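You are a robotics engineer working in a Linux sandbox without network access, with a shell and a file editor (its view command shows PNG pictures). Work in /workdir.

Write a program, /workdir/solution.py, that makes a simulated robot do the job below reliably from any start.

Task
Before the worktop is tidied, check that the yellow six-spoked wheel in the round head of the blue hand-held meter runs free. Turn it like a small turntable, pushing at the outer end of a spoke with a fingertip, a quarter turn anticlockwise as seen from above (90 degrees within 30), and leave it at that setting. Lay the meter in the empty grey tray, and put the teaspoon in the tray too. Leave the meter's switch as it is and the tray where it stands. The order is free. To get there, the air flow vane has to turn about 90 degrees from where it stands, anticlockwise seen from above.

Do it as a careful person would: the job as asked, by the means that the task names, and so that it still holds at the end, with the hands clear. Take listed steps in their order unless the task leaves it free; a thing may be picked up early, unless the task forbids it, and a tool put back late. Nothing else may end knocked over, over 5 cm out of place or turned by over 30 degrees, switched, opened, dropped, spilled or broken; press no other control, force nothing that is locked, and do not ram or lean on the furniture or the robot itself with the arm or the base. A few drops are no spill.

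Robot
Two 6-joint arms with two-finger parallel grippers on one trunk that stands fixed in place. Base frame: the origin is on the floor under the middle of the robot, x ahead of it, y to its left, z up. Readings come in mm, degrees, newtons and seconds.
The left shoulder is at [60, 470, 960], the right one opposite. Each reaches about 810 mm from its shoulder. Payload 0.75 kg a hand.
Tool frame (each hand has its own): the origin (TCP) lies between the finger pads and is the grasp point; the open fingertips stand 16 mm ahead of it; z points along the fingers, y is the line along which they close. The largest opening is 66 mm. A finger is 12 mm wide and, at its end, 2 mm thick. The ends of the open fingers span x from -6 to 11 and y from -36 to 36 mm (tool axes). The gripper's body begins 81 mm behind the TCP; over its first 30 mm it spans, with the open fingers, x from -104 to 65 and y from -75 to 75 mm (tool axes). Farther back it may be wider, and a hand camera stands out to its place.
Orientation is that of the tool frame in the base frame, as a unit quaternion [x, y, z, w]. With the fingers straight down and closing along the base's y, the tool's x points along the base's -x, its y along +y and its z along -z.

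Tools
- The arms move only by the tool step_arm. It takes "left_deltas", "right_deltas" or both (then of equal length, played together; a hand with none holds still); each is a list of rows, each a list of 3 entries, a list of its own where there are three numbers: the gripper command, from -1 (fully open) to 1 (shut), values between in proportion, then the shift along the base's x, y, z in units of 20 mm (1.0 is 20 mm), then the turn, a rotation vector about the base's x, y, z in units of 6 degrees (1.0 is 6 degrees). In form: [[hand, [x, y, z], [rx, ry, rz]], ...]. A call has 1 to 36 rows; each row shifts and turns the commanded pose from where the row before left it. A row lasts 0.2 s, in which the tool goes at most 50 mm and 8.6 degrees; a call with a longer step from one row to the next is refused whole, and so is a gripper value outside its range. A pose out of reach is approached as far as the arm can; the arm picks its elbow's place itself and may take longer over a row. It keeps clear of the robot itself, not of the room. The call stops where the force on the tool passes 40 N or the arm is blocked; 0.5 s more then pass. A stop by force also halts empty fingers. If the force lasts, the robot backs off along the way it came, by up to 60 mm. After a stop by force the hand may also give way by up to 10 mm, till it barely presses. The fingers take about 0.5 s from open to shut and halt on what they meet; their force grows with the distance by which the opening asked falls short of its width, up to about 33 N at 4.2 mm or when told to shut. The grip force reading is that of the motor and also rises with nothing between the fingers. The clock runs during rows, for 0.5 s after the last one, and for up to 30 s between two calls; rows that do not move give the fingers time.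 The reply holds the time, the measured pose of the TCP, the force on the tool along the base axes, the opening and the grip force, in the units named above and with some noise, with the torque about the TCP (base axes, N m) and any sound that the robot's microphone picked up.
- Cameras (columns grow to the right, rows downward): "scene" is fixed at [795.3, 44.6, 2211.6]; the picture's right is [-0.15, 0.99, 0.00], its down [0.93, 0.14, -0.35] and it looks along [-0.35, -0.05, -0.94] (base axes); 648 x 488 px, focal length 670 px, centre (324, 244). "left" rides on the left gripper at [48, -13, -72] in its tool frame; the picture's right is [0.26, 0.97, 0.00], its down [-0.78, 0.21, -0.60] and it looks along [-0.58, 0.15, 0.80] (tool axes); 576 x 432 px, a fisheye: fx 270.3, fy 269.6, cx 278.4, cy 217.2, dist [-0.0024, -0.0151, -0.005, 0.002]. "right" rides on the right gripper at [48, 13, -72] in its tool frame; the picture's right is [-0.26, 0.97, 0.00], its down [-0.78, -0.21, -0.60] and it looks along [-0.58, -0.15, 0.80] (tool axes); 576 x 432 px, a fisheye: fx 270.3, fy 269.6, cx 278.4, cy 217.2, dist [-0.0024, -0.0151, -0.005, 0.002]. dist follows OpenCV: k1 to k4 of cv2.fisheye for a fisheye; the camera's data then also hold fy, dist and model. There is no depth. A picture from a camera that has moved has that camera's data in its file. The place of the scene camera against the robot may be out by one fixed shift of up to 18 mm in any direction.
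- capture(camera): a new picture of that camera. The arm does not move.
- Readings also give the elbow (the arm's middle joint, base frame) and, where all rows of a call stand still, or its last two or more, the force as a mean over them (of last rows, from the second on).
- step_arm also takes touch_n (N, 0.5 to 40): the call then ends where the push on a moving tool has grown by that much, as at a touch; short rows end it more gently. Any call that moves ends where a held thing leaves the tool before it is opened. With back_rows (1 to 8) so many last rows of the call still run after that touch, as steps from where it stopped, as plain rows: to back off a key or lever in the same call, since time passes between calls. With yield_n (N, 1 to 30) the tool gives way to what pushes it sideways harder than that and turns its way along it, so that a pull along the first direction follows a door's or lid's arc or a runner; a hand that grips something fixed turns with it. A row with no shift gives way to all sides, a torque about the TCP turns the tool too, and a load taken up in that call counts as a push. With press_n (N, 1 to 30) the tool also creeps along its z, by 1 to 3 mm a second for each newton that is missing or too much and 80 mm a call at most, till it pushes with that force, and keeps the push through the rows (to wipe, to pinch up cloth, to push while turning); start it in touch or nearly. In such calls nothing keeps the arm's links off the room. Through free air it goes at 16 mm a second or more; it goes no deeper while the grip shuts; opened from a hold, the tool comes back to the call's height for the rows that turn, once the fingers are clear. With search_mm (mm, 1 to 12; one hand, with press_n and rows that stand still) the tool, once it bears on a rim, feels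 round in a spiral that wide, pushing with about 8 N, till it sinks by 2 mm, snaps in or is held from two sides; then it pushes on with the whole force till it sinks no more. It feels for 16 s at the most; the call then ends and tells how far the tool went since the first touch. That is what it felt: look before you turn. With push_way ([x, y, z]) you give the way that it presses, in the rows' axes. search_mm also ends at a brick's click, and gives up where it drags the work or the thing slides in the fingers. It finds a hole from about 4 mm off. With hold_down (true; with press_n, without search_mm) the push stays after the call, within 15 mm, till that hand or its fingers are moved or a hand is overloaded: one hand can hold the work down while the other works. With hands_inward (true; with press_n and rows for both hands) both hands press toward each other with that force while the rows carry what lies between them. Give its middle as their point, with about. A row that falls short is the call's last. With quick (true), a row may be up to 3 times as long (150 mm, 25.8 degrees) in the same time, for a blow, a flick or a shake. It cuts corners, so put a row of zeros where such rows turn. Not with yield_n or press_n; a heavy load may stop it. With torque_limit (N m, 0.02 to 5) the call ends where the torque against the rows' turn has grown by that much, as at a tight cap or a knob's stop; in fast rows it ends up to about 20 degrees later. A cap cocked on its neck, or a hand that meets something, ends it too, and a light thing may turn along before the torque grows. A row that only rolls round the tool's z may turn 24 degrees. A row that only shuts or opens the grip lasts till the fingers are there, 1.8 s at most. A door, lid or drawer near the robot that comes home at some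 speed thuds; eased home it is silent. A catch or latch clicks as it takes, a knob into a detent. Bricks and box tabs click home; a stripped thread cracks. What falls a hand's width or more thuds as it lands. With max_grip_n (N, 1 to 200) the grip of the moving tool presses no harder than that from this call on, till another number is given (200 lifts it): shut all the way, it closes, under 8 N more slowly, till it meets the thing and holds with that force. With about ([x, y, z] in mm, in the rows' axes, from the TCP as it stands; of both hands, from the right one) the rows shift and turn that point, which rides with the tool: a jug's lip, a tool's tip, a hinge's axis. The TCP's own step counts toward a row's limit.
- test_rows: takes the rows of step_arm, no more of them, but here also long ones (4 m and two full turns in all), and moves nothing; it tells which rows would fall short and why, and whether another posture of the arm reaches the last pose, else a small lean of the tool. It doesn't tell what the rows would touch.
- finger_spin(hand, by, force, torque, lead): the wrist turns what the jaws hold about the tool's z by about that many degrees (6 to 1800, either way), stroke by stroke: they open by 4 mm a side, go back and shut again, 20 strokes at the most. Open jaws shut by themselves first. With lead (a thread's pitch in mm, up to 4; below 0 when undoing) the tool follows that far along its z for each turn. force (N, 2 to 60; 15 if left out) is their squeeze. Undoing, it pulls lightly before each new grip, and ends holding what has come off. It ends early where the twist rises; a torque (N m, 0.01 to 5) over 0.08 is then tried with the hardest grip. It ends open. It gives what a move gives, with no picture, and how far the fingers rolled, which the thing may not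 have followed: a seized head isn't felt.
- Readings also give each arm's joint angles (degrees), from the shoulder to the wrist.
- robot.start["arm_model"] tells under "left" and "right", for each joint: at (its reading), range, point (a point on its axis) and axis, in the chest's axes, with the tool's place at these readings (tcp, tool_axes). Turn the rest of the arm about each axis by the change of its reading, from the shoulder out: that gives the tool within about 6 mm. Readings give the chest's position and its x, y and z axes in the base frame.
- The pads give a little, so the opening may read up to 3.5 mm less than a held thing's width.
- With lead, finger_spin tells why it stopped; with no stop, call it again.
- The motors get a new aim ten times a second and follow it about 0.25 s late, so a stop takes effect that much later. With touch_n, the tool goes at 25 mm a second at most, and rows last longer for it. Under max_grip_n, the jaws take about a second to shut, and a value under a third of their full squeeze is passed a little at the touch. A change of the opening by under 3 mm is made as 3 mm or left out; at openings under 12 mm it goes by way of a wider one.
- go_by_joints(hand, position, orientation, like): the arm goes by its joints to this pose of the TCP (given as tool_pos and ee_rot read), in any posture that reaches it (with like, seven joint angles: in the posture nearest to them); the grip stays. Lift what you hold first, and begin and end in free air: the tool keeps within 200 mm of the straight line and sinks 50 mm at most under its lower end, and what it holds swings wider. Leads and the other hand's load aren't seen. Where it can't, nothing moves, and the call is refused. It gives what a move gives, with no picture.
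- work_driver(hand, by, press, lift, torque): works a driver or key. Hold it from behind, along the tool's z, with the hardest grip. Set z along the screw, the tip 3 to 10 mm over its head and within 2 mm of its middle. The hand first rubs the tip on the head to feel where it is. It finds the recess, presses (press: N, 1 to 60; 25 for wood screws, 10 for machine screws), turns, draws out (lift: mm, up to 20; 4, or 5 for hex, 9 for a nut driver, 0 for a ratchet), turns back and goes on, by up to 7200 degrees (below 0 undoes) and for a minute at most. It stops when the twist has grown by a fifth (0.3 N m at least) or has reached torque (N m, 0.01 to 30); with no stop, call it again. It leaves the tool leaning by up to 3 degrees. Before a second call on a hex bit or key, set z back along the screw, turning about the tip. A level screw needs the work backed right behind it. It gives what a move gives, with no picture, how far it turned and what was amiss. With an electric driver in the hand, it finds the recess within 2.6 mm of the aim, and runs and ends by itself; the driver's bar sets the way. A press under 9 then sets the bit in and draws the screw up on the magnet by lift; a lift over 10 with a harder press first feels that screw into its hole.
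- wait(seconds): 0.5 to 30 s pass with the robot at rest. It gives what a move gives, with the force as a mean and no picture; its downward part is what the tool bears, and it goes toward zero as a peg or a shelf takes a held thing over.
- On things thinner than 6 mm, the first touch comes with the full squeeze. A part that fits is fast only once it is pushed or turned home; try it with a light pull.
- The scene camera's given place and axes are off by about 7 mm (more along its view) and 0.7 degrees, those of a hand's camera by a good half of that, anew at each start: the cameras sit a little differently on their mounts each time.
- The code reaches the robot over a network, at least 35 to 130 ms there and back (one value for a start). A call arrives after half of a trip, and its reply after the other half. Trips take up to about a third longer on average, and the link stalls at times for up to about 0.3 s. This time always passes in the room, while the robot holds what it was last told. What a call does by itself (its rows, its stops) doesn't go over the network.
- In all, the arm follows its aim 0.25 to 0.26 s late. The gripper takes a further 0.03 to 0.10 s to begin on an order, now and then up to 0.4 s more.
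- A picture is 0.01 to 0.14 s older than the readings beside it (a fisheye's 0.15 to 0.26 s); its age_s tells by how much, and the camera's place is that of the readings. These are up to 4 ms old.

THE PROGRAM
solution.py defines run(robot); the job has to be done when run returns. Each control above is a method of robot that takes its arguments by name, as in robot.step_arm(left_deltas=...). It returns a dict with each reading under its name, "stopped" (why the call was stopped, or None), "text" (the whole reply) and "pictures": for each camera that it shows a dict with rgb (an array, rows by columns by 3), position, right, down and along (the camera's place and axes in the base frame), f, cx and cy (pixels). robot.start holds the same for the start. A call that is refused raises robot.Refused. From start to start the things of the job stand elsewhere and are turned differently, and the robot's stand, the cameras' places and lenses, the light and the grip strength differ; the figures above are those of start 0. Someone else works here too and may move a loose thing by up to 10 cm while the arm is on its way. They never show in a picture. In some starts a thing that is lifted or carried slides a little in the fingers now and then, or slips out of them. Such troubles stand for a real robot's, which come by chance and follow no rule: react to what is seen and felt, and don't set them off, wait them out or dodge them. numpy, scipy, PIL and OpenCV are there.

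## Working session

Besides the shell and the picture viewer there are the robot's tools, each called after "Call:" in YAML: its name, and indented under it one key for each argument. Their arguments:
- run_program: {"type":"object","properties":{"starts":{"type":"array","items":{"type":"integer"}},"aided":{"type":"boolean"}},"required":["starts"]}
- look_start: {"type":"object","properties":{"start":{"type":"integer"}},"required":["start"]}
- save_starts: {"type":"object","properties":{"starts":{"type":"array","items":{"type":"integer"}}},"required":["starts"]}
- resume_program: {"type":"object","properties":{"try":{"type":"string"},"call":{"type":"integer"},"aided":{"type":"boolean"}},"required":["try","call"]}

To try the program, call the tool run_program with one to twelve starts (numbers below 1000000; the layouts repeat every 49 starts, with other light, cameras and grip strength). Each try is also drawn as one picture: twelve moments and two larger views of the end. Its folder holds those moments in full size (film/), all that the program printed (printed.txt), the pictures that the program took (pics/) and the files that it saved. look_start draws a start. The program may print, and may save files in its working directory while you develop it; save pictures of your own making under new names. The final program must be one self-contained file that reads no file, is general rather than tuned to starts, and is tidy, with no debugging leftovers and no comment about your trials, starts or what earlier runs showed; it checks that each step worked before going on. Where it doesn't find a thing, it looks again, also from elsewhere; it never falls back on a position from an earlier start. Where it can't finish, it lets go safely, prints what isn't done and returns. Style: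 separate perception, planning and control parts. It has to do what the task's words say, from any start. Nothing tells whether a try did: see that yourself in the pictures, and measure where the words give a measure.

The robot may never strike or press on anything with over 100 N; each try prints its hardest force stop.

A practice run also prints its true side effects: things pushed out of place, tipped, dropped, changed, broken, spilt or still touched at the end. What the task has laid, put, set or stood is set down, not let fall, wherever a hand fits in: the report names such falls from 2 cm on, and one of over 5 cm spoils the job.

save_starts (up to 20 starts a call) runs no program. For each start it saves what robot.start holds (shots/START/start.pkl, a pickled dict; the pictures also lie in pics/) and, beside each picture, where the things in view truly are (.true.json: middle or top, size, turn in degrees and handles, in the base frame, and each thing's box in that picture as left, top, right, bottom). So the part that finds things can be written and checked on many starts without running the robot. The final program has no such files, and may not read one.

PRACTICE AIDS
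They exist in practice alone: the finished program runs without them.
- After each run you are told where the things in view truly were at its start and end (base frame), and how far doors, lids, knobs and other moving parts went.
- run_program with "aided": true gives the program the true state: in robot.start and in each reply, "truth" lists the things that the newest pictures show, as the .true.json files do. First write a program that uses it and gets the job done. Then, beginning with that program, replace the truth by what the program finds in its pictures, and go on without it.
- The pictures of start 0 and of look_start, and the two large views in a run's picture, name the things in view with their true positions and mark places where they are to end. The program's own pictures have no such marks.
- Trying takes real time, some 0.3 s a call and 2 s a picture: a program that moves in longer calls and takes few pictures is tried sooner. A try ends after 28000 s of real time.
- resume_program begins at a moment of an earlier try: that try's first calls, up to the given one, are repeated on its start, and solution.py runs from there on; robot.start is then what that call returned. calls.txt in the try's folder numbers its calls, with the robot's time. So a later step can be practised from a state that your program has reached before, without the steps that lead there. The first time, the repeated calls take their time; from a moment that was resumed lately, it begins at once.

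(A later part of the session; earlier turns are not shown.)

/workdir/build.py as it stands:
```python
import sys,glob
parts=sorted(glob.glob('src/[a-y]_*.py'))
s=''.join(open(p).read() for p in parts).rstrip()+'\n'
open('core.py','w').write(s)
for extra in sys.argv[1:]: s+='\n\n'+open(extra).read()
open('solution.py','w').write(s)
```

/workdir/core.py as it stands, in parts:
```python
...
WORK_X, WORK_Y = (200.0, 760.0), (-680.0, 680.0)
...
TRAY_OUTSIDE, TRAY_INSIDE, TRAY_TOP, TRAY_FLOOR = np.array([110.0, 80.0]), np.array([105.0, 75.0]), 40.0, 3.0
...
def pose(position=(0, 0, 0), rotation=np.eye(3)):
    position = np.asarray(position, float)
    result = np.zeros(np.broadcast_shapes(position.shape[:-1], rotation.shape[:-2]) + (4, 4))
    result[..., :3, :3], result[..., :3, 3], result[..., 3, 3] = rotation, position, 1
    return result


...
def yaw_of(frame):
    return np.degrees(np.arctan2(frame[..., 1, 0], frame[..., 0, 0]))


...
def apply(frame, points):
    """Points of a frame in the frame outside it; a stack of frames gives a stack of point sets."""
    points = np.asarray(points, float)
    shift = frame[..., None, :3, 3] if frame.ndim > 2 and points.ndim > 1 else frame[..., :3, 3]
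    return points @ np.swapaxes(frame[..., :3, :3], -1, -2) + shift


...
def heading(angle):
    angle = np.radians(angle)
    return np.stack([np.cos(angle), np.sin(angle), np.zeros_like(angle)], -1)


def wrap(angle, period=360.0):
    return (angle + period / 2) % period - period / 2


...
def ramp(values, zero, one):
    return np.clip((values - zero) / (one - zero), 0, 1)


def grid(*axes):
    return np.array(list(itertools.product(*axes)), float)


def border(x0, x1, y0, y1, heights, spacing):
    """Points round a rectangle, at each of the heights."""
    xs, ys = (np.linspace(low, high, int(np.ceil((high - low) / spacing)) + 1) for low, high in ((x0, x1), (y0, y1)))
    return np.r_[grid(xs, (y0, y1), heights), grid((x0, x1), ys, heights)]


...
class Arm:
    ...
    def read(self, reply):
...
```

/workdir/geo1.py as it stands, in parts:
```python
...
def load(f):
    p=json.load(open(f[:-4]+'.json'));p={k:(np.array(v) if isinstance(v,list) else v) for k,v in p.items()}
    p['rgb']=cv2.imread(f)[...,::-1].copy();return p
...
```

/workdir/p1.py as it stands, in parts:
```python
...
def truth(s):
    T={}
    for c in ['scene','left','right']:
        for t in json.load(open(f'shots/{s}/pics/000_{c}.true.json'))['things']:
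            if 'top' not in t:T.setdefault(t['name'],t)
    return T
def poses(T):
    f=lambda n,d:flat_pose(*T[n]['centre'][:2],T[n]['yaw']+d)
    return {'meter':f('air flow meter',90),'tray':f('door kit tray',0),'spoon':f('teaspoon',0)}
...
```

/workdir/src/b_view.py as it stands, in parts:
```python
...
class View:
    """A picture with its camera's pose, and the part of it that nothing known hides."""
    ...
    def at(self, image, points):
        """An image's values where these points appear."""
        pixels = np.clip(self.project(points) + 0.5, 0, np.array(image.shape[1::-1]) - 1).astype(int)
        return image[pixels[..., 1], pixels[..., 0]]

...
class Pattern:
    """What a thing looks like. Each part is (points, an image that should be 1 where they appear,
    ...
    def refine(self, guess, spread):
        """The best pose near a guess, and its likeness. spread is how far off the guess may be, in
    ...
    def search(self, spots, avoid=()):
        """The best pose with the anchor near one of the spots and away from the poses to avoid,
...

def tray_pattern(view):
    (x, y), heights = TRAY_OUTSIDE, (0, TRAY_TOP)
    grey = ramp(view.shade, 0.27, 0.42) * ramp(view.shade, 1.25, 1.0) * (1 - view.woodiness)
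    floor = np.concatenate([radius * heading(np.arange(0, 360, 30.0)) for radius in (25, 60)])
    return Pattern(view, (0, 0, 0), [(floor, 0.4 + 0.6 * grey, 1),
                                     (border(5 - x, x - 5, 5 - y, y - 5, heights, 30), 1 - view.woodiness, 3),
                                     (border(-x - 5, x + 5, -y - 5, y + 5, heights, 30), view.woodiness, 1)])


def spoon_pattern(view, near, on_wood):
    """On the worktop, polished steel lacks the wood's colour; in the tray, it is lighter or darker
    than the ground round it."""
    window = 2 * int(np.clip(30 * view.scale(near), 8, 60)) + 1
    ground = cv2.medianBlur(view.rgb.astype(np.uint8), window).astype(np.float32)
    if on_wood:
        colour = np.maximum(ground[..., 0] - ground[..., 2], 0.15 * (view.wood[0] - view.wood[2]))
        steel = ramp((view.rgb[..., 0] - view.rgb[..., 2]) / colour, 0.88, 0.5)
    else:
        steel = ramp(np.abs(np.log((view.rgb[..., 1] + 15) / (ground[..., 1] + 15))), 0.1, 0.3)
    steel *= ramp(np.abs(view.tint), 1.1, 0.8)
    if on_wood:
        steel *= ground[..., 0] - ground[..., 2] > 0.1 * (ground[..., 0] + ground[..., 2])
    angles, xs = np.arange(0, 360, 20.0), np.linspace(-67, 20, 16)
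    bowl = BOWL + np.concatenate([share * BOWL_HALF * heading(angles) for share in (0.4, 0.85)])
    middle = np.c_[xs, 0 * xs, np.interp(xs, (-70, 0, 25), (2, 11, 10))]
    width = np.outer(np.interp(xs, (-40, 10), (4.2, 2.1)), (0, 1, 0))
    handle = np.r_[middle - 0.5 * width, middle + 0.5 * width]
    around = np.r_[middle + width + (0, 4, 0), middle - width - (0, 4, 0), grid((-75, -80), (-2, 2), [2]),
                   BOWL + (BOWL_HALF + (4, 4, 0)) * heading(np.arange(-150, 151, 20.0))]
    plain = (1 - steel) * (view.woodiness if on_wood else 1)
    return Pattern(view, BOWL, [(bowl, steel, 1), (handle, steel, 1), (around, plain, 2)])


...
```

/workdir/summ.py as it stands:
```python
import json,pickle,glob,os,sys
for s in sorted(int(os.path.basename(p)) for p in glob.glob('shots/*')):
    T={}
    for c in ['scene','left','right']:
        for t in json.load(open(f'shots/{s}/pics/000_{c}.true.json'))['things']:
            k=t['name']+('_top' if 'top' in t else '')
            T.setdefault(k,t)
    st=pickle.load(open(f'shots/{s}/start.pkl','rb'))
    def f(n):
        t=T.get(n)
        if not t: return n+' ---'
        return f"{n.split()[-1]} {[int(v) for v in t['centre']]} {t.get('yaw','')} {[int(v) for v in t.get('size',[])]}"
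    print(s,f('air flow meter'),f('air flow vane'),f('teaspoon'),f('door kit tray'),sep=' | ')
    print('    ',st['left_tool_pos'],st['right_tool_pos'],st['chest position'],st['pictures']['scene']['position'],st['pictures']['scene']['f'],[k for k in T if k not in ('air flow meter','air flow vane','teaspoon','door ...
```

```bash
cd /workdir && cat x3.py p1.py v1.py mont.py; python summ.py | head -50
```

```text
import pickle
np.set_printoptions(precision=1,suppress=True,linewidth=160)
def run(robot):
    T={t['name']:t for t in robot.start['truth'] if 'top' not in t}
    m=T['air flow meter'];M=flat_pose(m['centre'][0],m['centre'][1],m['yaw']+90);M0=M.copy()
    pitch,side={437:(25,1),408:(-20,-1),388:(0,1),453:(20,-1)}[int(m['centre'][0])]
    arm=Arm(robot,'left');LOG=[];S=[]
    cap=robot.capture;last={}
    def capture(camera):
        r=cap(camera=camera);last['t']={t['name']:t for t in r['truth'] if 'top' not in t};return r
    robot.capture=capture
    st={'M':M,'w':None,'gap':40}
    def TIP(): return np.array([8.7 if pitch>0 else -0.7 if pitch<0 else 4,-side*(st['gap']/2-TIP_INSET),TIP_Z])
    def look(tag,shift=3.,tilt=1.,yaw=1.,wheel=True):
        v=arm.look();f=MeterFit(v,st['M'],st['w'] if wheel else None,shift,tilt,yaw)
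        if f.wheel_seen: st['M']=f.pose;st['w']=f.wheel
        tip=apply(inverse(f.pose)@arm.tool,TIP())-HUB
        t=last['t'];tv=t.get('air flow vane',{});tm=t.get('air flow meter',{})
        print(tag,'w %.1f'%f.wheel,f.found,'%.2f'%f.share,'tip r %.1f a %.0f z %.1f'%(np.hypot(*tip[:2]),np.degrees(np.arctan2(tip[1],tip[0])),tip[2]),'hubz %.1f'%apply(f.pose,HUB)[2],'TRUE',tv.get('now'),tm.get('centre'),tm.get('yaw'),'F',arm.force)
        LOG.append((tag,v.picture,arm.tool,arm.mount,arm.opening,f.pose,t));pickle.dump((LOG,S),open('log.pkl','wb'))
    def at(phi,z,r=16,tang=0):
        R=hand_down(phi+90*side,pitch);return st['M']@pose(HUB+r*heading(phi)+tang*heading(phi+90)+[0,0,z]-R@TIP(),R)
    phi=min((0,-60),key=lambda p:max(abs(arm.kinematics.roll(at(p+d,0))) for d in range(0,100,10)))
    print('phi',phi,pitch,side,[int(arm.kinematics.roll(at(phi+d,0))) for d in (0,50,100)],arm.kinematics.slack(at(phi,60)))
    arm.move(st['M']@pose([40,0,100],hand_down(phi+90*side)));look('high',10,4,5)
    arm.set_opening(40);st['gap']=arm.opening
    for z in (30,12):
        arm.move(at(phi,z,0),speed=60,within=1.5,point=TIP(),tries=2);look('hub%d'%z)
    for z in (4,-3,-6):
        arm.move(at(phi,z,0),speed=20,point=TIP());look('hub%d'%z)
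    arm.move(at(phi,22,0),speed=40);look('up')
    st['gap']=22;arm.move(at(phi,22,16),speed=40);arm.set_opening(22);st['gap']=arm.opening;print(arm.opening)
    tang=np.sign(pitch)*side*1.5
    for z in (14,6):
        arm.move(at(phi,z,16,tang),speed=40,within=1.5,point=TIP(),tries=2);look('gap%d'%z)
    for z in (0,-4):
        arm.move(at(phi,z,16,tang),speed=20);look('gap%d'%z)
    for d in range(15,100,15):
        arm.move(at(phi+d,-4,16,tang),speed=25);look('d%d'%d,wheel=False)
    for z in (5,22):
        arm.move(at(phi+d,z,16,tang),speed=20);look('up',wheel=False)
    arm.move(at(phi+d,60));arm.set_opening(66)
    yaw=min((0,180),key=lambda y:abs(arm.kinematics.roll(st['M']@pose([-10,0,20],hand_down(y)))))
    G=lambda z:st['M']@pose([-15,0,z],hand_down(yaw))
    arm.move(G(110));look('g100',6,3,6,False)
    arm.move(G(60),within=1.5,tries=2);look('g60')
    arm.move(G(23),speed=50);look('g23')
    arm.set_opening(0,5);print(arm.opening);look('shut')
    H=inverse(arm.tool)@st['M'];g=arm.tool.copy()
    arm.move(raised(g,70),speed=80);st['M']=arm.tool@H;look('lift');print((inverse(H)@inverse(arm.tool)@st['M'])[:3,3],turn_between(H,inverse(arm.tool)@st['M']))
    s=-1 if arm.joints[5]>0 else 1
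    g2=g@pose((0,0,0),turn([0,0,80*s]))
    arm.move(raised(g2,70));st['M']=arm.tool@H;look('turned');print(arm.joints)
    arm.move(raised(g,70));st['M']=arm.tool@H;look('back')
    arm.move(raised(g,10),speed=60)
    arm.move(raised(g,-15),speed=25,touch_n=5);print('touch',arm.stopped,arm.tool[:3,3]-g[:3,3],arm.force)
    arm.set_opening(66);arm.move(raised(g,70));st['M']=g@H;look('end')
import pickle,json,time,sys
from core import *
from multiprocessing import Pool
np.set_printoptions(precision=1,suppress=True,linewidth=170)
def truth(s):
    T={}
    for c in ['scene','left','right']:
        for t in json.load(open(f'shots/{s}/pics/000_{c}.true.json'))['things']:
            if 'top' not in t:T.setdefault(t['name'],t)
    return T
def poses(T):
    f=lambda n,d:flat_pose(*T[n]['centre'][:2],T[n]['yaw']+d)
    return {'meter':f('air flow meter',90),'tray':f('door kit tray',0),'spoon':f('teaspoon',0)}
def one(a):
    tag,pic,T=a;P=poses(T);v=View(pic);o=str(tag);t0=time.time()
    for n,pat,sp,per in (('meter',meter_pattern(v),5,360),('tray',tray_pattern(v),10,180),('spoon',spoon_pattern(v,np.array([420,0,915]),True),5,360)):
        sp=grid(np.arange(*WORK_X,sp),np.arange(*WORK_Y,sp),[915]);F,sc=pat.search(sp);_,sc2=pat.search(sp,[F]+[F@pose(d) for d in grid((-80,-40,0,40,80),(-50,-25,0,25,50),[0])])
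        o+=' | %s %.2f (%.2f) %s %.0f'%(n[0],sc,sc2,(F[:3,3]-P[n][:3,3]).round().astype(int),wrap(yaw_of(F)-yaw_of(P[n]),per))
    return o+' %.1fs'%(time.time()-t0)
if __name__=='__main__':
    A=[]
    for s in [1,7,14,17,25,32]:
        e=pickle.load(open(f'runs/009_start{s}/log.pkl','rb'))[0];A.append(('p%d'%s,e[1],e[6]))
    for s in range(38): A.append((s,pickle.load(open(f'shots/{s}/start.pkl','rb'))['pictures']['scene'],truth(s)))
    for r in Pool().map(one,A):print(r)
import pickle,sys
from core import *
from mont import *
S=[1,7,14,17,25,32]
L={s:pickle.load(open(f'runs/009_start{s}/log.pkl','rb')) for s in S}
if __name__=='__main__':
    montage([L[s][0][1]['rgb'][...,::-1] for s in S],3,'view/a.png',1,S)
    ims=[];lab=[]
    for s in S:
        for e in L[s]:
            if e[0] in('spoon90_0','spoon40_180'): ims.append(e[1]['rgb'][...,::-1]);lab.append(f'{s} {e[0]}')
    montage(ims,4,'view/b.png',0.85,lab)
import sys,cv2,numpy as np
def montage(files,cols,out,scale=1.0,labels=None):
    ims=[]
    for i,f in enumerate(files):
        im=cv2.imread(f) if isinstance(f,str) else f
        if scale!=1: im=cv2.resize(im,None,fx=scale,fy=scale,interpolation=cv2.INTER_AREA if scale<1 else cv2.INTER_CUBIC)
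        im=im.copy()
        if labels: cv2.putText(im,str(labels[i]),(5,20),0,0.6,(0,0,255),2)
        ims.append(im)
    h=max(i.shape[0] for i in ims); w=max(i.shape[1] for i in ims)
    rows=(len(ims)+cols-1)//cols
    M=np.zeros((rows*h,cols*w,3),np.uint8)
    for i,im in enumerate(ims):
        r,c=divmod(i,cols); M[r*h:r*h+im.shape[0],c*w:c*w+im.shape[1]]=im
    cv2.imwrite(out,M)
if __name__=='__main__':
    for k in range(4):
        S=[s for s in range(1+k*9,1+k*9+9)]
        montage([f'shots/{s}/pics/000_scene.png' for s in S],3,f'view/scene{k}.png',1.0,S)
0 | meter [437, 310, 929] 89.0 [56, 178, 28] | vane [376, 311, 925]  [] | teaspoon [515, -346, 922] 102.0 [140, 29, 14] | tray [468, -114, 935] 180.0 [220, 160, 40]
     [302.1, 185.0, 1106.7] [282.4, -66.9, 1105.4] [0.1, 0.1, 959.9] [ 795.3   44.6 2211.6] 670.4 []
1 | meter [494, 284, 929] 179.0 [56, 178, 28] | vane [493, 223, 925]  [] | teaspoon [389, -128, 922] 109.0 [140, 29, 14] | tray [393, 61, 935] -12.0 [220, 160, 40]
     [376.4, 364.1, 1131.1] [284.6, -55.9, 1105.0] [0.2, 0.1, 960.1] [ 547.4  224.8 1838.3] 495.2 ['driver battery release key', 'battery pack', 'first panel cam', 'third wood screw', 'first standing dowel', 'cordless driver trigger']
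2 | meter [408, 270, 929] 110.0 [56, 178, 28] | vane [351, 248, 925]  [] | teaspoon [346, -301, 922] 31.0 [140, 29, 14] | tray [397, 4, 935] 81.0 [220, 160, 40]
     [283.0, 214.1, 1132.3] [277.9, -84.6, 1105.5] [0.1, 0.1, 959.8] [ 612.2   -6.1 1866.4] 633.8 ['third wood screw', 'first panel cam', 'driver battery release key', 'first standing dowel', 'drawer side panel', 'second panel cam']
3 | meter [486, 202, 929] -176.0 [56, 178, 28] | vane [491, 141, 925]  [] | teaspoon [414, -257, 922] -146.0 [140, 29, 14] | tray [363, -56, 935] 60.0 [220, 160, 40]
     [309.1, 174.3, 1106.1] [259.4, -129.6, 1106.2] [0.2, -0.1, 960.0] [ 432.3 -276.5 1843.7] 562.0 ['third wood screw', 'first panel cam', 'drawer side panel', 'first standing dowel', 'cross screwdriver']
4 | meter [453, 195, 929] 83.0 [56, 178, 28] | vane [393, 203, 925]  [] | teaspoon [497, -191, 922] 126.0 [140, 29, 14] | tray [394, 51, 935] 1.0 [220, 160, 40]
     [300.6, 188.1, 1106.9] [286.3, -47.2, 1104.6] [0.2, -0.0, 960.2] [ 418.7   26.  1849.6] 625.3 ['third wood screw', 'first panel cam']
5 | meter [388, 179, 929] 21.0 [56, 178, 28] | vane [366, 236, 925]  [] | teaspoon [465, -245, 922] 15.0 [140, 29, 14] | tray [390, -51, 935] 93.0 [220, 160, 40]
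     [265.4, 116.4, 1106.1] [272.8, -99.1, 1106.0] [0.0, 0.1, 960.0] [ 373.5  -28.1 1842.4] 509.7 ['first panel cam', 'third wood screw']
6 | meter [405, 159, 929] 36.0 [56, 178, 28] | vane [369, 209, 925]  [] | teaspoon [385, -345, 922] 106.0 [140, 29, 14] | tray [398, -118, 935] 106.0 [220, 160, 40]
     [271.0, 104.7, 1105.7] [263.5, -121.9, 1106.1] [-0.1, 0.1, 959.8] [ 335.9   32.7 1899.1] 506.7 ['third wood screw', 'first panel cam']
7 | meter [453, 231, 929] -82.0 [56, 178, 28] | vane [513, 240, 925]  [] | teaspoon [398, -342, 922] -63.0 [140, 29, 14] | tray [475, -104, 935] -91.0 [220, 160, 40]
     [316.2, 159.7, 1105.7] [270.1, -105.7, 1132.4] [-0.1, 0.0, 960.0] [ 655.5 -199.4 1857.2] 565.8 ['third wood screw', 'driver battery release key']
8 | meter [385, 170, 929] 111.0 [56, 178, 28] | vane [328, 148, 925]  [] | teaspoon [453, -291, 922] 162.0 [140, 29, 14] | tray [484, -71, 935] 96.0 [220, 160, 40]
     [268.2, 111.2, 1129.7] [269.9, -107.0, 1138.2] [0.0, 0.1, 960.1] [ 526.5  148.1 1802.7] 560.1 ['third wood screw', 'first panel cam']
9 | meter [444, 236, 929] -105.0 [56, 178, 28] | vane [503, 220, 925]  [] | teaspoon [509, -241, 922] 65.0 [140, 29, 14] | tray [426, -13, 935] 61.0 [220, 160, 40]
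     [295.9, 749.0, 1095.9] [272.6, -98.8, 1106.3] [-0.0, -0.0, 959.9] [ 679.9  280.3 2016.2] 480.2 ['screw carton', 'cabinet leg', 'first panel cam']
10 | meter [463, 219, 929] 143.0 [56, 178, 28] | vane [426, 170, 925]  [] | teaspoon [466, -260, 922] 40.0 [140, 29, 14] | tray [427, -7, 935] -32.0 [220, 160, 40]
     [262.7, 123.8, 1106.1] [266.4, -115.2, 1105.5] [-0.1, -0.0, 960.0] [ 496.8  275.  1830.6] 478.2 ['first panel cam', 'third wood screw', 'second panel cam']
11 | meter [486, 159, 929] 80.0 [56, 178, 28] | vane [425, 170, 925]  [] | teaspoon [409, -279, 922] -165.0 [140, 29, 14] | tray [452, -34, 935] 2.0 [220, 160, 40]
     [259.5, 129.5, 1106.9] [262.6, -123.8, 1106.0] [0.0, 0.1, 960.1] [ 586.2    8.8 1838.6] 658.6 ['first panel cam', 'third wood screw']
12 | meter [483, 190, 929] 24.0 [56, 178, 28] | vane [458, 246, 925]  [] | teaspoon [461, -405, 922] 34.0 [140, 29, 14] | tray [473, -78, 935] -96.0 [220, 160, 40]
     [263.1, 646.9, 1129.4] [259.4, -129.6, 1106.4] [-0.1, 0.1, 960.0] [ 640.8  304.9 2023.5] 483.2 ['screw carton', 'cabinet leg']
13 | meter [419, 140, 929] -7.0 [56, 178, 28] | vane [427, 201, 925]  [] | teaspoon [375, -331, 922] 59.0 [140, 29, 14] | tray [396, -104, 935] 77.0 [220, 160, 40]
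     [342.4, 702.8, 1091.2] [263.9, -119.9, 1106.1] [0.1, -0.1, 960.1] [ 328.   255.  2072.5] 670.4 ['cabinet leg', 'screw carton', 'third wood screw', 'first panel cam', 'battery pack']
14 | meter [456, 302, 929] 64.0 [56, 178, 28] | vane [401, 329, 925]  [] | teaspoon [505, -259, 922] -129.0 [140, 29, 14] | tray [394, -30, 935] 7.0 [220, 160, 40]
     [314.2, 163.7, 1106.5] [281.8, -70.6, 1106.1] [0.1, -0.1, 960.0] [ 189.2  248.2 1880.6] 471.9 ['first panel cam']
15 | meter [402, 290, 929] 178.0 [56, 178, 28] | vane [401, 229, 925]  [] | teaspoon [479, -276, 922] 124.0 [140, 29, 14] | tray [373, -52, 935] 0.0 [220, 160, 40]
     [312.6, 167.6, 1106.5] [284.5, -57.9, 1105.6] [-0.2, 0.1, 960.0] [ 333.8  146.4 1904. ] 470.5 ['first panel cam', 'driver battery release key', 'first standing dowel', 'cross screwdriver', 'drawer side panel', 'battery pack']
16 | meter [378, 198, 929] 106.0 [56, 178, 28] | vane [319, 181, 925]  [] | teaspoon [430, -287, 922] -63.0 [140, 29, 14] | tray [369, 6, 935] -157.0 [220, 160, 40]
     [312.9, 167.0, 1106.6] [278.6, -82.9, 1105.6] [-0.0, -0.1, 959.9] [ 576.7  -80.6 2203.8] 670.4 ['third wood screw', 'first panel cam', 'driver battery release key', 'first standing dowel', 'cross screwdriver', 'drawer side panel']
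17 | meter [387, 217, 929] -10.0 [56, 178, 28] | vane [398, 278, 925]  [] | teaspoon [319, -239, 922] -117.0 [140, 29, 14] | tray [359, 16, 935] -3.0 [220, 160, 40]
     [292.4, 200.2, 1106.3] [274.5, -93.0, 1106.2] [-0.0, -0.1, 960.0] [ 454.8   33.6 1862.8] 659.5 ['first panel cam', 'driver battery release key', 'first standing dowel', 'second panel cam', 'drawer side panel', 'battery pack']
18 | meter [397, 241, 929] -119.0 [56, 178, 28] | vane [451, 212, 925]  [] | teaspoon [317, -200, 922] 50.0 [140, 29, 14] | tray [400, -11, 935] -177.0 [220, 160, 40]
     [304.2, 182.7, 1106.9] [282.1, -66.7, 1106.0] [-0.1, -0.2, 960.1] [ 477.7 -141.6 1842.4] 646.6 ['first panel cam', 'first standing dowel', 'driver battery release key', 'drawer side panel', 'cross screwdriver']
19 | meter [444, 97, 929] 83.0 [56, 178, 28] | vane [384, 104, 925]  [] | teaspoon [336, -202, 922] 17.0 [140, 29, 14] | tray [385, -60, 935] 180.0 [220, 160, 40]
     [278.0, 83.6, 1106.1] [258.6, -131.1, 1106.9] [-0.1, 0.1, 960.1] [ 568.6  -58.1 1783.1] 666.0 ['first standing dowel']
20 | meter [360, 318, 929] 23.0 [56, 178, 28] | vane [335, 375, 925]  [] | teaspoon [336, -260, 922] 47.0 [140, 29, 14] | tray [398, 26, 935] 27.0 [220, 160, 40]
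     [343.3, 331.1, 1107.0] [285.4, -53.3, 1105.3] [0.3, 0.0, 959.9] [ 627.8  -58.6 1865.3] 670.4 ['first panel cam', 'driver battery release key', 'third wood screw', 'battery pack', 'second panel cam', 'drawer side panel']
21 | meter [446, 143, 929] -83.0 [56, 178, 28] | vane [506, 151, 925]  [] | teaspoon [392, -257, 922] -172.0 [140, 29, 14] | tray [374, -52, 935] -29.0 [220, 160, 40]
     [267.3, 112.5, 1131.5] [272.4, -101.2, 1131.1] [-0.1, 0.1, 959.9] [ 417.3  -12.8 1844.8] 540.6 ['third wood screw', 'first panel cam', 'first standing dowel', 'second panel cam', 'drawer side panel']
22 | meter [490, 293, 929] 44.0 [56, 178, 28] | vane [447, 337, 925]  [] | teaspoon [462, -350, 922] 74.0 [140, 29, 14] | tray [451, -123, 935] 114.0 [220, 160, 40]
     [265.9, 116.6, 1106.7] [278.6, -81.2, 1105.3] [0.2, -0.0, 960.0] [ 290.9  -32.3 1966. ] 583.2 ['first panel cam']
23 | meter [432, 243, 929] 126.0 [56, 178, 28] | vane [383, 207, 925]  [] | teaspoon [505, -360, 922] 148.0 [140, 29, 14] | tray [412, -156, 935] -6.0 [220, 160, 40]
     [274.1, 95.7, 1105.9] [311.3, -168.5, 1106.3] [0.1, 0.0, 959.9] [ 412.    94.2 1919.9] 470.2 ['first panel cam', 'second panel cam', 'first standing dowel', 'drawer side panel']
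24 | meter [460, 216, 929] -159.0 [56, 178, 28] | vane [482, 159, 925]  [] | teaspoon [373, -238, 922] -105.0 [140, 29, 14] | tray [380, -27, 935] -4.0 [220, 160, 40]
     [303.1, 184.1, 1106.9] [279.1, -78.6, 1105.3] [-0.0, 0.1, 960.0] [ 404.6   11.3 1898.4] 576.3 ['third wood screw', 'driver battery release key', 'first panel cam', 'battery pack', 'first standing dowel', 'cross screwdriver']
```

```bash
cd /workdir && python v1.py && python - <<'E'
import pickle
s=pickle.load(open('shots/0/start.pkl','rb'))
print(s.keys()); print(s['arm_model']['left']); print({k:v for k,v in s['pictures']['left'].items() if k!='rgb'})
E
ls runs; cat x4.py; cat shots/0/pics/000_scene.true.json | head -c 2500
```

```text
dict_keys(['stopped', 'text', 'time_s', 'left_tool_pos', 'left_ee_rot', 'left_contact_force', 'left_wrist_torque', 'left_finger_gap', 'left_finger_force', 'left_joint angles', 'left_elbow', 'right_tool_pos', 'right_ee_rot', 'right_contact_force', 'right_wrist_torque', 'right_finger_gap', 'right_finger_force', 'right_joint angles', 'right_elbow', 'chest position', 'chest axes', 'pictures', 'arm_model'])
{'at': [49.56, 4.02, 0.0, 76.13, 0.14, 100.46, 49.51], 'range': [[-175.0, 175.0], [-104.0, 70.0], [0.0, 0.0], [2.0, 178.0], [-175.0, 175.0], [-105.0, 126.0], [-175.0, 175.0]], 'point': [[60.0, 470.0, -48.0], [60.0, 470.0, 0.0], [60.0, 470.0, 0.0], [112.2, 408.8, 295.1], [240.0, 258.8, 329.3], [303.9, 183.8, 346.4], [303.0, 184.5, 241.7]], 'axis': [[0.0, 0.0, -1.0], [0.7611, 0.6486, 0.0], [0.0, 0.0, 0.0], [0.7611, 0.6486, 0.0], [-0.6391, 0.7499, -0.171], [0.7614, 0.6483, -0.0024], [0.0088, -0.0067, 0.9999]], 'slides': [False, False, False, False, False, False, False], 'tcp': [302.2, 185.1, 146.7], 'tool_axes': [[-1.0, 0.0006, 0.008], [0.0006, 1.0, 0.0067], [-0.008, 0.0067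, -0.9999]]}
{'position': array([ 255.3,  172.4, 1178.5]), 'right': array([-0.2544,  0.9671,  0.0087]), 'down': array([0.7815, 0.2002, 0.5909]), 'along': array([ 0.5697,  0.1572, -0.8067]), 'f': 270.3, 'cx': 278.4, 'cy': 217.2, 'fy': 269.6, 'dist': array([-0.0024, -0.0151, -0.005 ,  0.002 ]), 'model': 'fisheye', 'age_s': 0.217}
003_start0
004_start0
005_start2
006_start2
007_start0
007_start2
007_start5
008_start0
008_start2
008_start5
009_start1
009_start14
009_start17
009_start25
009_start32
009_start7
import pickle
def run(robot):
    T={t['name']:t for t in robot.start['truth'] if 'top' not in t}
    L,R=Arm(robot,'left'),Arm(robot,'right');LOG=[]
    def upd(r):
        T.update({t['name']:t for t in r['truth'] if 'top' not in t})
    def look(arm,tag):
        v=arm.look();LOG.append((tag,v.picture,arm.tool,arm.mount,arm.opening,arm.side,dict(T)))
    L.move(pose([250,560,1130],hand_down(205)));R.move(pose([250,-560,1130],hand_down(155)))
    r=robot.capture(camera='scene');upd(r);LOG.append(('scene',r['pictures']['scene'],None,None,None,None,dict(T)))
    look(R,'park');look(L,'park')
    s=T['teaspoon'];S=flat_pose(*s['centre'][:2],s['yaw'])
    t=T['door kit tray'];
    def toward(arm,p):
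        d=arm.kinematics.shoulder-p;return np.degrees(np.arctan2(d[1],d[0]))
    def survey(arm,p,h,tag):
        p=np.r_[p[:2],WORKTOP_Z];y=toward(arm,p)
        for back in range(0,300,10):
            P=pose(p+heading(y)*back+[0,0,h],hand_down(y,back/12))
            if arm.kinematics.slack(P)>25:break
        arm.move(P);look(arm,tag)
    survey(R,S[:3,3],150,'spoon_high')
    for yaw in sorted((0,180),key=lambda y:-abs(R.kinematics.roll(S@pose([0,0,0],hand_down(y))))):
        for z in (90,40):
            for pitch in (0,15,-15,30,-30):
                P=S@pose([-10,0,z],hand_down(yaw,pitch))
                if R.kinematics.slack(P)>15 and abs(R.kinematics.roll(P))<170:
                    R.move(P);look(R,'spoon%d_%d'%(z,yaw));break
        R.move(raised(R.tool,50))
    survey(R,np.array(t['centre']),150,'tray_high');survey(R,np.array(t['centre']),90,'tray_low')
    R.move(pose([250,-560,1130],hand_down(155)))
    survey(L,np.array(T['air flow meter']['centre']),150,'meter_high')
    survey(L,np.array(t['centre']),150,'tray_high');survey(L,np.array(t['centre']),90,'tray_low')
    pickle.dump(LOG,open('log.pkl','wb'))
{"time_s": 0.0, "things": [{"name": "air flow vane", "centre": [376.0, 311.0, 925.0], "moves": "turns", "axis": [0.0, 0.0, 1.0], "pivot": [376.0, 311.0, 925.0], "now": -0.0, "shut_open": [0.0, 360.0], "box": [479, 295, 500, 314]}, {"name": "air flow meter", "centre": [437.0, 310.0, 929.0], "size": [56.0, 178.0, 28.0], "yaw": 89.0, "tilt": 0, "foot_top_z": [915.0, 943.0], "box": [469, 289, 505, 381]}, {"name": "door kit tray", "top": [468.0, -114.0, 918.0], "size": [210.0, 150.0], "yaw": 180.0}, {"name": "teaspoon", "centre": [515.0, -346.0, 922.0], "size": [140.0, 29.0, 14.0], "yaw": 102.0, "tilt": 0, "foot_top_z": [915.0, 929.0], "handles": [[519.0,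 -365.0, 922.0]], "box": [119, 318, 189, 332]}, {"name": "door kit tray", "centre": [468.0, -114.0, 935.0], "size": [220.0, 160.0, 40.0], "yaw": 180.0, "tilt": 0, "foot_top_z": [915.0, 955.0], "box": [220, 258, 320, 381]}, {"name": "air flow meter switch", "centre": [497.0, 308.0, 956.0], "handles": [[500.0, 308.0, 962.0]], "moves": "turns", "axis": [-0.02, -1.0, 0.0], "pivot": [491.0, 308.0, 943.0], "now": -0.0, "shut_open": [0.0, 50.0], "box": [483, 355, 494, 364]}, {"name": "oak knob", "centre": [655.0, 310.0, 929.0], "size": [36.0, 36.0, 28.0], "yaw": -90.0, "tilt": 0, "foot_top_z": [915.0, 943.0], "box": [470, 438, 491, 458]}, {"name": "first wood screw", "centre": [700.0, 210.0, 973.0], "moves": "slides", "axis": [0.0, 0.0, -1.0], "now": -0.0, "shut_open": [0.0, 20.0], "box": [427, 460, 433, 467]}, {"name": "second wood screw", "centre": [700.0, 110.0, 973.0], "moves": "slides", "axis": [0.0, 0.0, -1.0], "now": -0.0, "shut_open": [0.0, 20.0], "box": [370, 452, 376, 458]}, {"name": "fixing rail", "centre": [700.0, 110.0, 938.0], "size": [300.0, 90.0, 47.0], "yaw": -90.0, "tilt": 0, "foot_top_z": [915.0, 962.0], "box": [286, 419, 457, 488]}]}
```

View /workdir/view/a.png

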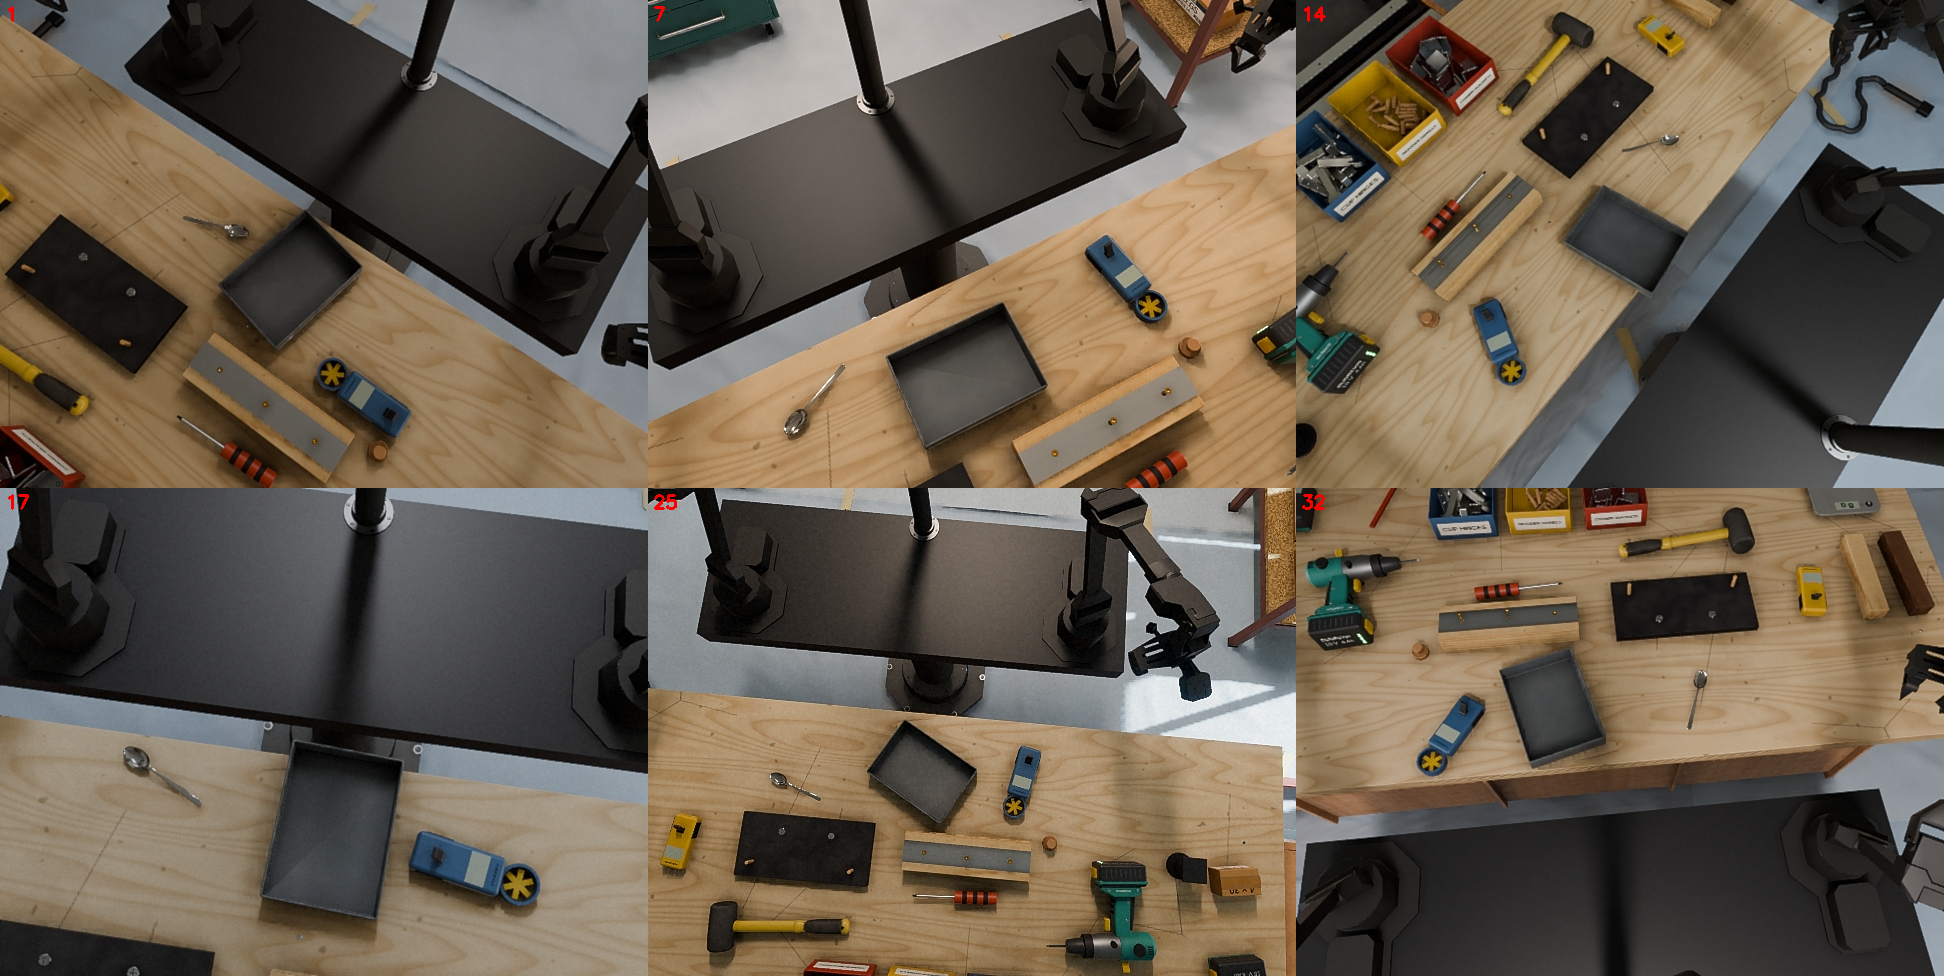

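```bash
cd /workdir && python - <<'E'
import re
p='src/b_view.py';s=open(p).read()
old=s[s.index('def tray_pattern'):s.index('def spoon_pattern')]
new='''def tray_pattern(view):
    x, y = TRAY_OUTSIDE
    grey = ramp(view.shade, 0.27, 0.42) * ramp(view.shade, 1.25, 1.0) * (1 - view.woodiness)
    floor = np.concatenate([radius * heading(np.arange(0, 360, 30.0)) for radius in (25, 60)]) + [0, 0, TRAY_TOP]
    inside = np.concatenate([border(d - x, x - d, d - y, y - d, [TRAY_TOP], 30) for d in (3, 9, 15)])
    around = np.concatenate([border(-x - d, x + d, -y - d, y + d, [TRAY_TOP], 30) for d in (3, 9, 15)])
    return Pattern(view, (0, 0, 0), [(floor, 0.4 + 0.6 * grey, 1), (inside, 1 - view.woodiness, 3),
                                     (around, view.woodiness, 1)])


'''
s=s.replace(old,new);open(p,'w').write(s)
E
python build.py && cat > p3.py <<'E'
from p1 import *
def one(a):
    tag,pic,T=a;P=poses(T);v=View(pic);o=str(tag);t0=time.time()
    pat=tray_pattern(v);sp=grid(np.arange(*WORK_X,10),np.arange(*WORK_Y,10),[915]);F,sc=pat.search(sp)
    _,sc2=pat.search(sp,[F]+[F@pose(d) for d in grid((-80,-40,0,40,80),(-50,-25,0,25,50),[0])])
    Ft,st=pat.refine(P['tray'],[25,25,10,0,0,5])
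    return o+' | %.2f (%.2f) %s %.0f | true %.2f %s %s %.1fs'%(sc,sc2,(F[:3,3]-P['tray'][:3,3]).round().astype(int),wrap(yaw_of(F)-yaw_of(P['tray']),180),st,[round(float(v.at(im,apply(Ft,p)).mean()),2) for p,im,w in pat.parts],(Ft[:3,3]-P['tray'][:3,3]).round().astype(int),time.time()-t0)
if __name__=='__main__':
    A=[]
    for s in [1,7,14,17,25,32]:
        e=pickle.load(open(f'runs/009_start{s}/log.pkl','rb'))[0];A.append(('p%d'%s,e[1],e[6]))
    for s in range(38): A.append((s,pickle.load(open(f'shots/{s}/start.pkl','rb'))['pictures']['scene'],truth(s)))
    for r in Pool().map(one,A):print(r)
E
python p3.py
```

```text
p1 | 0.80 (0.39) [  2 -15  -9] -1 | true 0.80 [0.93, 0.99, 0.89] [  3 -16  -9] 1.2s
p7 | 0.75 (0.36) [-20  -7 -15] 1 | true 0.76 [0.93, 0.94, 1.0] [-21  -7 -16] 1.5s
p14 | 0.65 (0.40) [-6  6 -4] 1 | true 0.64 [0.97, 0.99, 0.69] [-6  6 -5] 2.5s
p17 | 0.59 (0.13) [-24  15  -5] -1 | true 0.60 [0.95, 0.9, 0.85] [-24  16 -10] 1.0s
p25 | 0.92 (0.26) [ 5 -2 -7] 0 | true 0.93 [0.96, 0.99, 0.99] [ 5 -2 -7] 1.7s
p32 | 0.91 (0.16) [  6  16 -11] 0 | true 0.91 [1.0, 0.99, 0.95] [  6  16 -11] 1.0s
0 | 0.67 (0.32) [14 10 -8] -0 | true 0.67 [0.98, 0.94, 0.82] [14 10 -7] 2.0s
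1 | 0.80 (0.34) [  2 -15  -7] -0 | true 0.79 [0.92, 0.99, 0.89] [  3 -15  -5] 1.2s
2 | 0.88 (0.35) [ -9 -11 -15] -1 | true 0.88 [0.91, 1.0, 0.98] [ -9 -10 -15] 1.0s
3 | 0.59 (0.21) [ -5   0 -16] -0 | true 0.61 [0.77, 0.95, 0.92] [ -5   0 -17] 1.3s
4 | 0.62 (0.37) [ 4  1 -5] 1 | true 0.62 [0.99, 1.0, 0.63] [ 4  1 -4] 1.4s
5 | 0.59 (0.40) [ -6  -3 -10] 0 | true 0.59 [0.88, 0.98, 0.7] [ -6  -3 -11] 1.7s
6 | 0.66 (0.33) [-2 -1 -9] 0 | true 0.66 [0.89, 0.98, 0.78] [-1 -1 -5] 1.8s
7 | 0.84 (0.32) [-21  -7 -15] 1 | true 0.84 [0.92, 0.97, 1.0] [-21  -7 -15] 1.3s
8 | 0.83 (0.30) [  4  -8 -11] -0 | true 0.83 [0.85, 0.99, 1.0] [  4  -9 -11] 1.4s
9 | 0.77 (0.31) [28  4 -7] 0 | true 0.77 [0.96, 0.99, 0.83] [28  3 -7] 1.4s
10 | 0.77 (0.31) [ 8  1 -1] -0 | true 0.77 [0.93, 1.0, 0.83] [ 7  1 -1] 1.3s
11 | 0.91 (0.28) [ -3   9 -18] 0 | true 0.91 [0.94, 0.99, 1.0] [ -3   9 -17] 1.3s
12 | 0.68 (0.35) [  9  -7 -12] -0 | true 0.68 [0.86, 0.93, 0.99] [  9  -8 -13] 2.0s
13 | 0.67 (0.31) [-13  24  -1] 1 | true 0.67 [0.92, 1.0, 0.73] [-13  24  -1] 1.7s
14 | 0.52 (0.31) [-6  7 -4] -0 | true 0.52 [0.95, 0.99, 0.57] [-6  7 -4] 2.1s
15 | 0.57 (0.25) [-5 13 -2] 2 | true 0.57 [0.97, 0.93, 0.72] [-6 14  1] 1.2s
16 | 0.79 (0.20) [-18  19  -9] -1 | true 0.77 [0.99, 0.96, 0.88] [-18  19  -8] 1.0s
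17 | 0.74 (0.14) [-23  17  -4] -1 | true 0.74 [0.97, 0.99, 0.79] [-23  17  -4] 1.0s
18 | 0.61 (0.12) [ -4   1 -15] 1 | true 0.61 [0.92, 0.89, 0.93] [ -4   1 -15] 1.0s
19 | 0.84 (0.30) [ 7  0 -6] -1 | true 0.83 [0.98, 1.0, 0.84] [ 7  0 -5] 1.0s
20 | 0.75 (0.36) [ 14 -10  -8] 1 | true 0.75 [0.93, 0.99, 0.84] [ 13 -10  -9] 1.2s
21 | 0.75 (0.24) [  3 -16  -8] -1 | true 0.76 [0.97, 1.0, 0.8] [  3 -16 -11] 1.0s
22 | 0.67 (0.34) [-12  22 -16] 0 | true 0.71 [0.81, 0.98, 0.94] [-11  21 -22] 1.7s
23 | 0.64 (0.29) [ -4 -14   7] 0 | true 0.64 [1.0, 1.0, 0.64] [ -4 -14   7] 1.5s
24 | 0.71 (0.24) [-9  7 -5] -1 | true 0.71 [0.94, 0.99, 0.77] [-8  7 -4] 1.2s
25 | 0.95 (0.26) [ 5 -4 -4] 0 | true 0.95 [0.97, 1.0, 0.98] [ 5 -4 -4] 1.6s
26 | 0.85 (0.21) [ -3 -10  -6] -0 | true 0.85 [0.9, 1.0, 0.95] [ -3 -10  -7] 1.2s
27 | 0.87 (0.40) [-10  13 -11] 0 | true 0.86 [0.91, 0.98, 1.0] [-10  13 -10] 1.5s
28 | 0.58 (0.23) [  1  17 -12] -0 | true 0.63 [0.9, 0.93, 0.89] [  0  16 -20] 1.1s
29 | 0.81 (0.37) [ -7 -12  -9] -0 | true 0.81 [0.82, 1.0, 0.99] [ -7 -12  -9] 2.0s
30 | 0.94 (0.36) [-3 -8 -1] -2 | true 0.94 [0.99, 1.0, 0.95] [-3 -8 -2] 1.0s
31 | 0.65 (0.42) [ 3 -7 -2] -0 | true 0.66 [0.98, 0.96, 0.76] [ 3 -8 -5] 1.7s
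32 | 0.90 (0.11) [  6  16 -10] 0 | true 0.91 [1.0, 0.99, 0.94] [  6  16 -12] 0.9s
33 | 0.85 (0.31) [ 4 11 -3] -0 | true 0.86 [1.0, 1.0, 0.86] [ 4 12 -6] 1.2s
34 | 0.43 (0.30) [ 4 -4  0] -1 | true 0.43 [0.76, 0.94, 0.69] [ 4 -3  2] 1.3s
35 | 0.80 (0.27) [13  8 -3] -1 | true 0.80 [0.93, 1.0, 0.87] [12  8 -3] 1.0s
36 | 0.82 (0.24) [ 10 -11  -4] 1 | true 0.82 [0.96, 1.0, 0.86] [ 10 -10  -4] 1.4s
37 | 0.53 (0.33) [  3  -6 -11] 0 | true 0.56 [0.94, 0.85, 0.96] [  4  -7 -19] 1.1s
```

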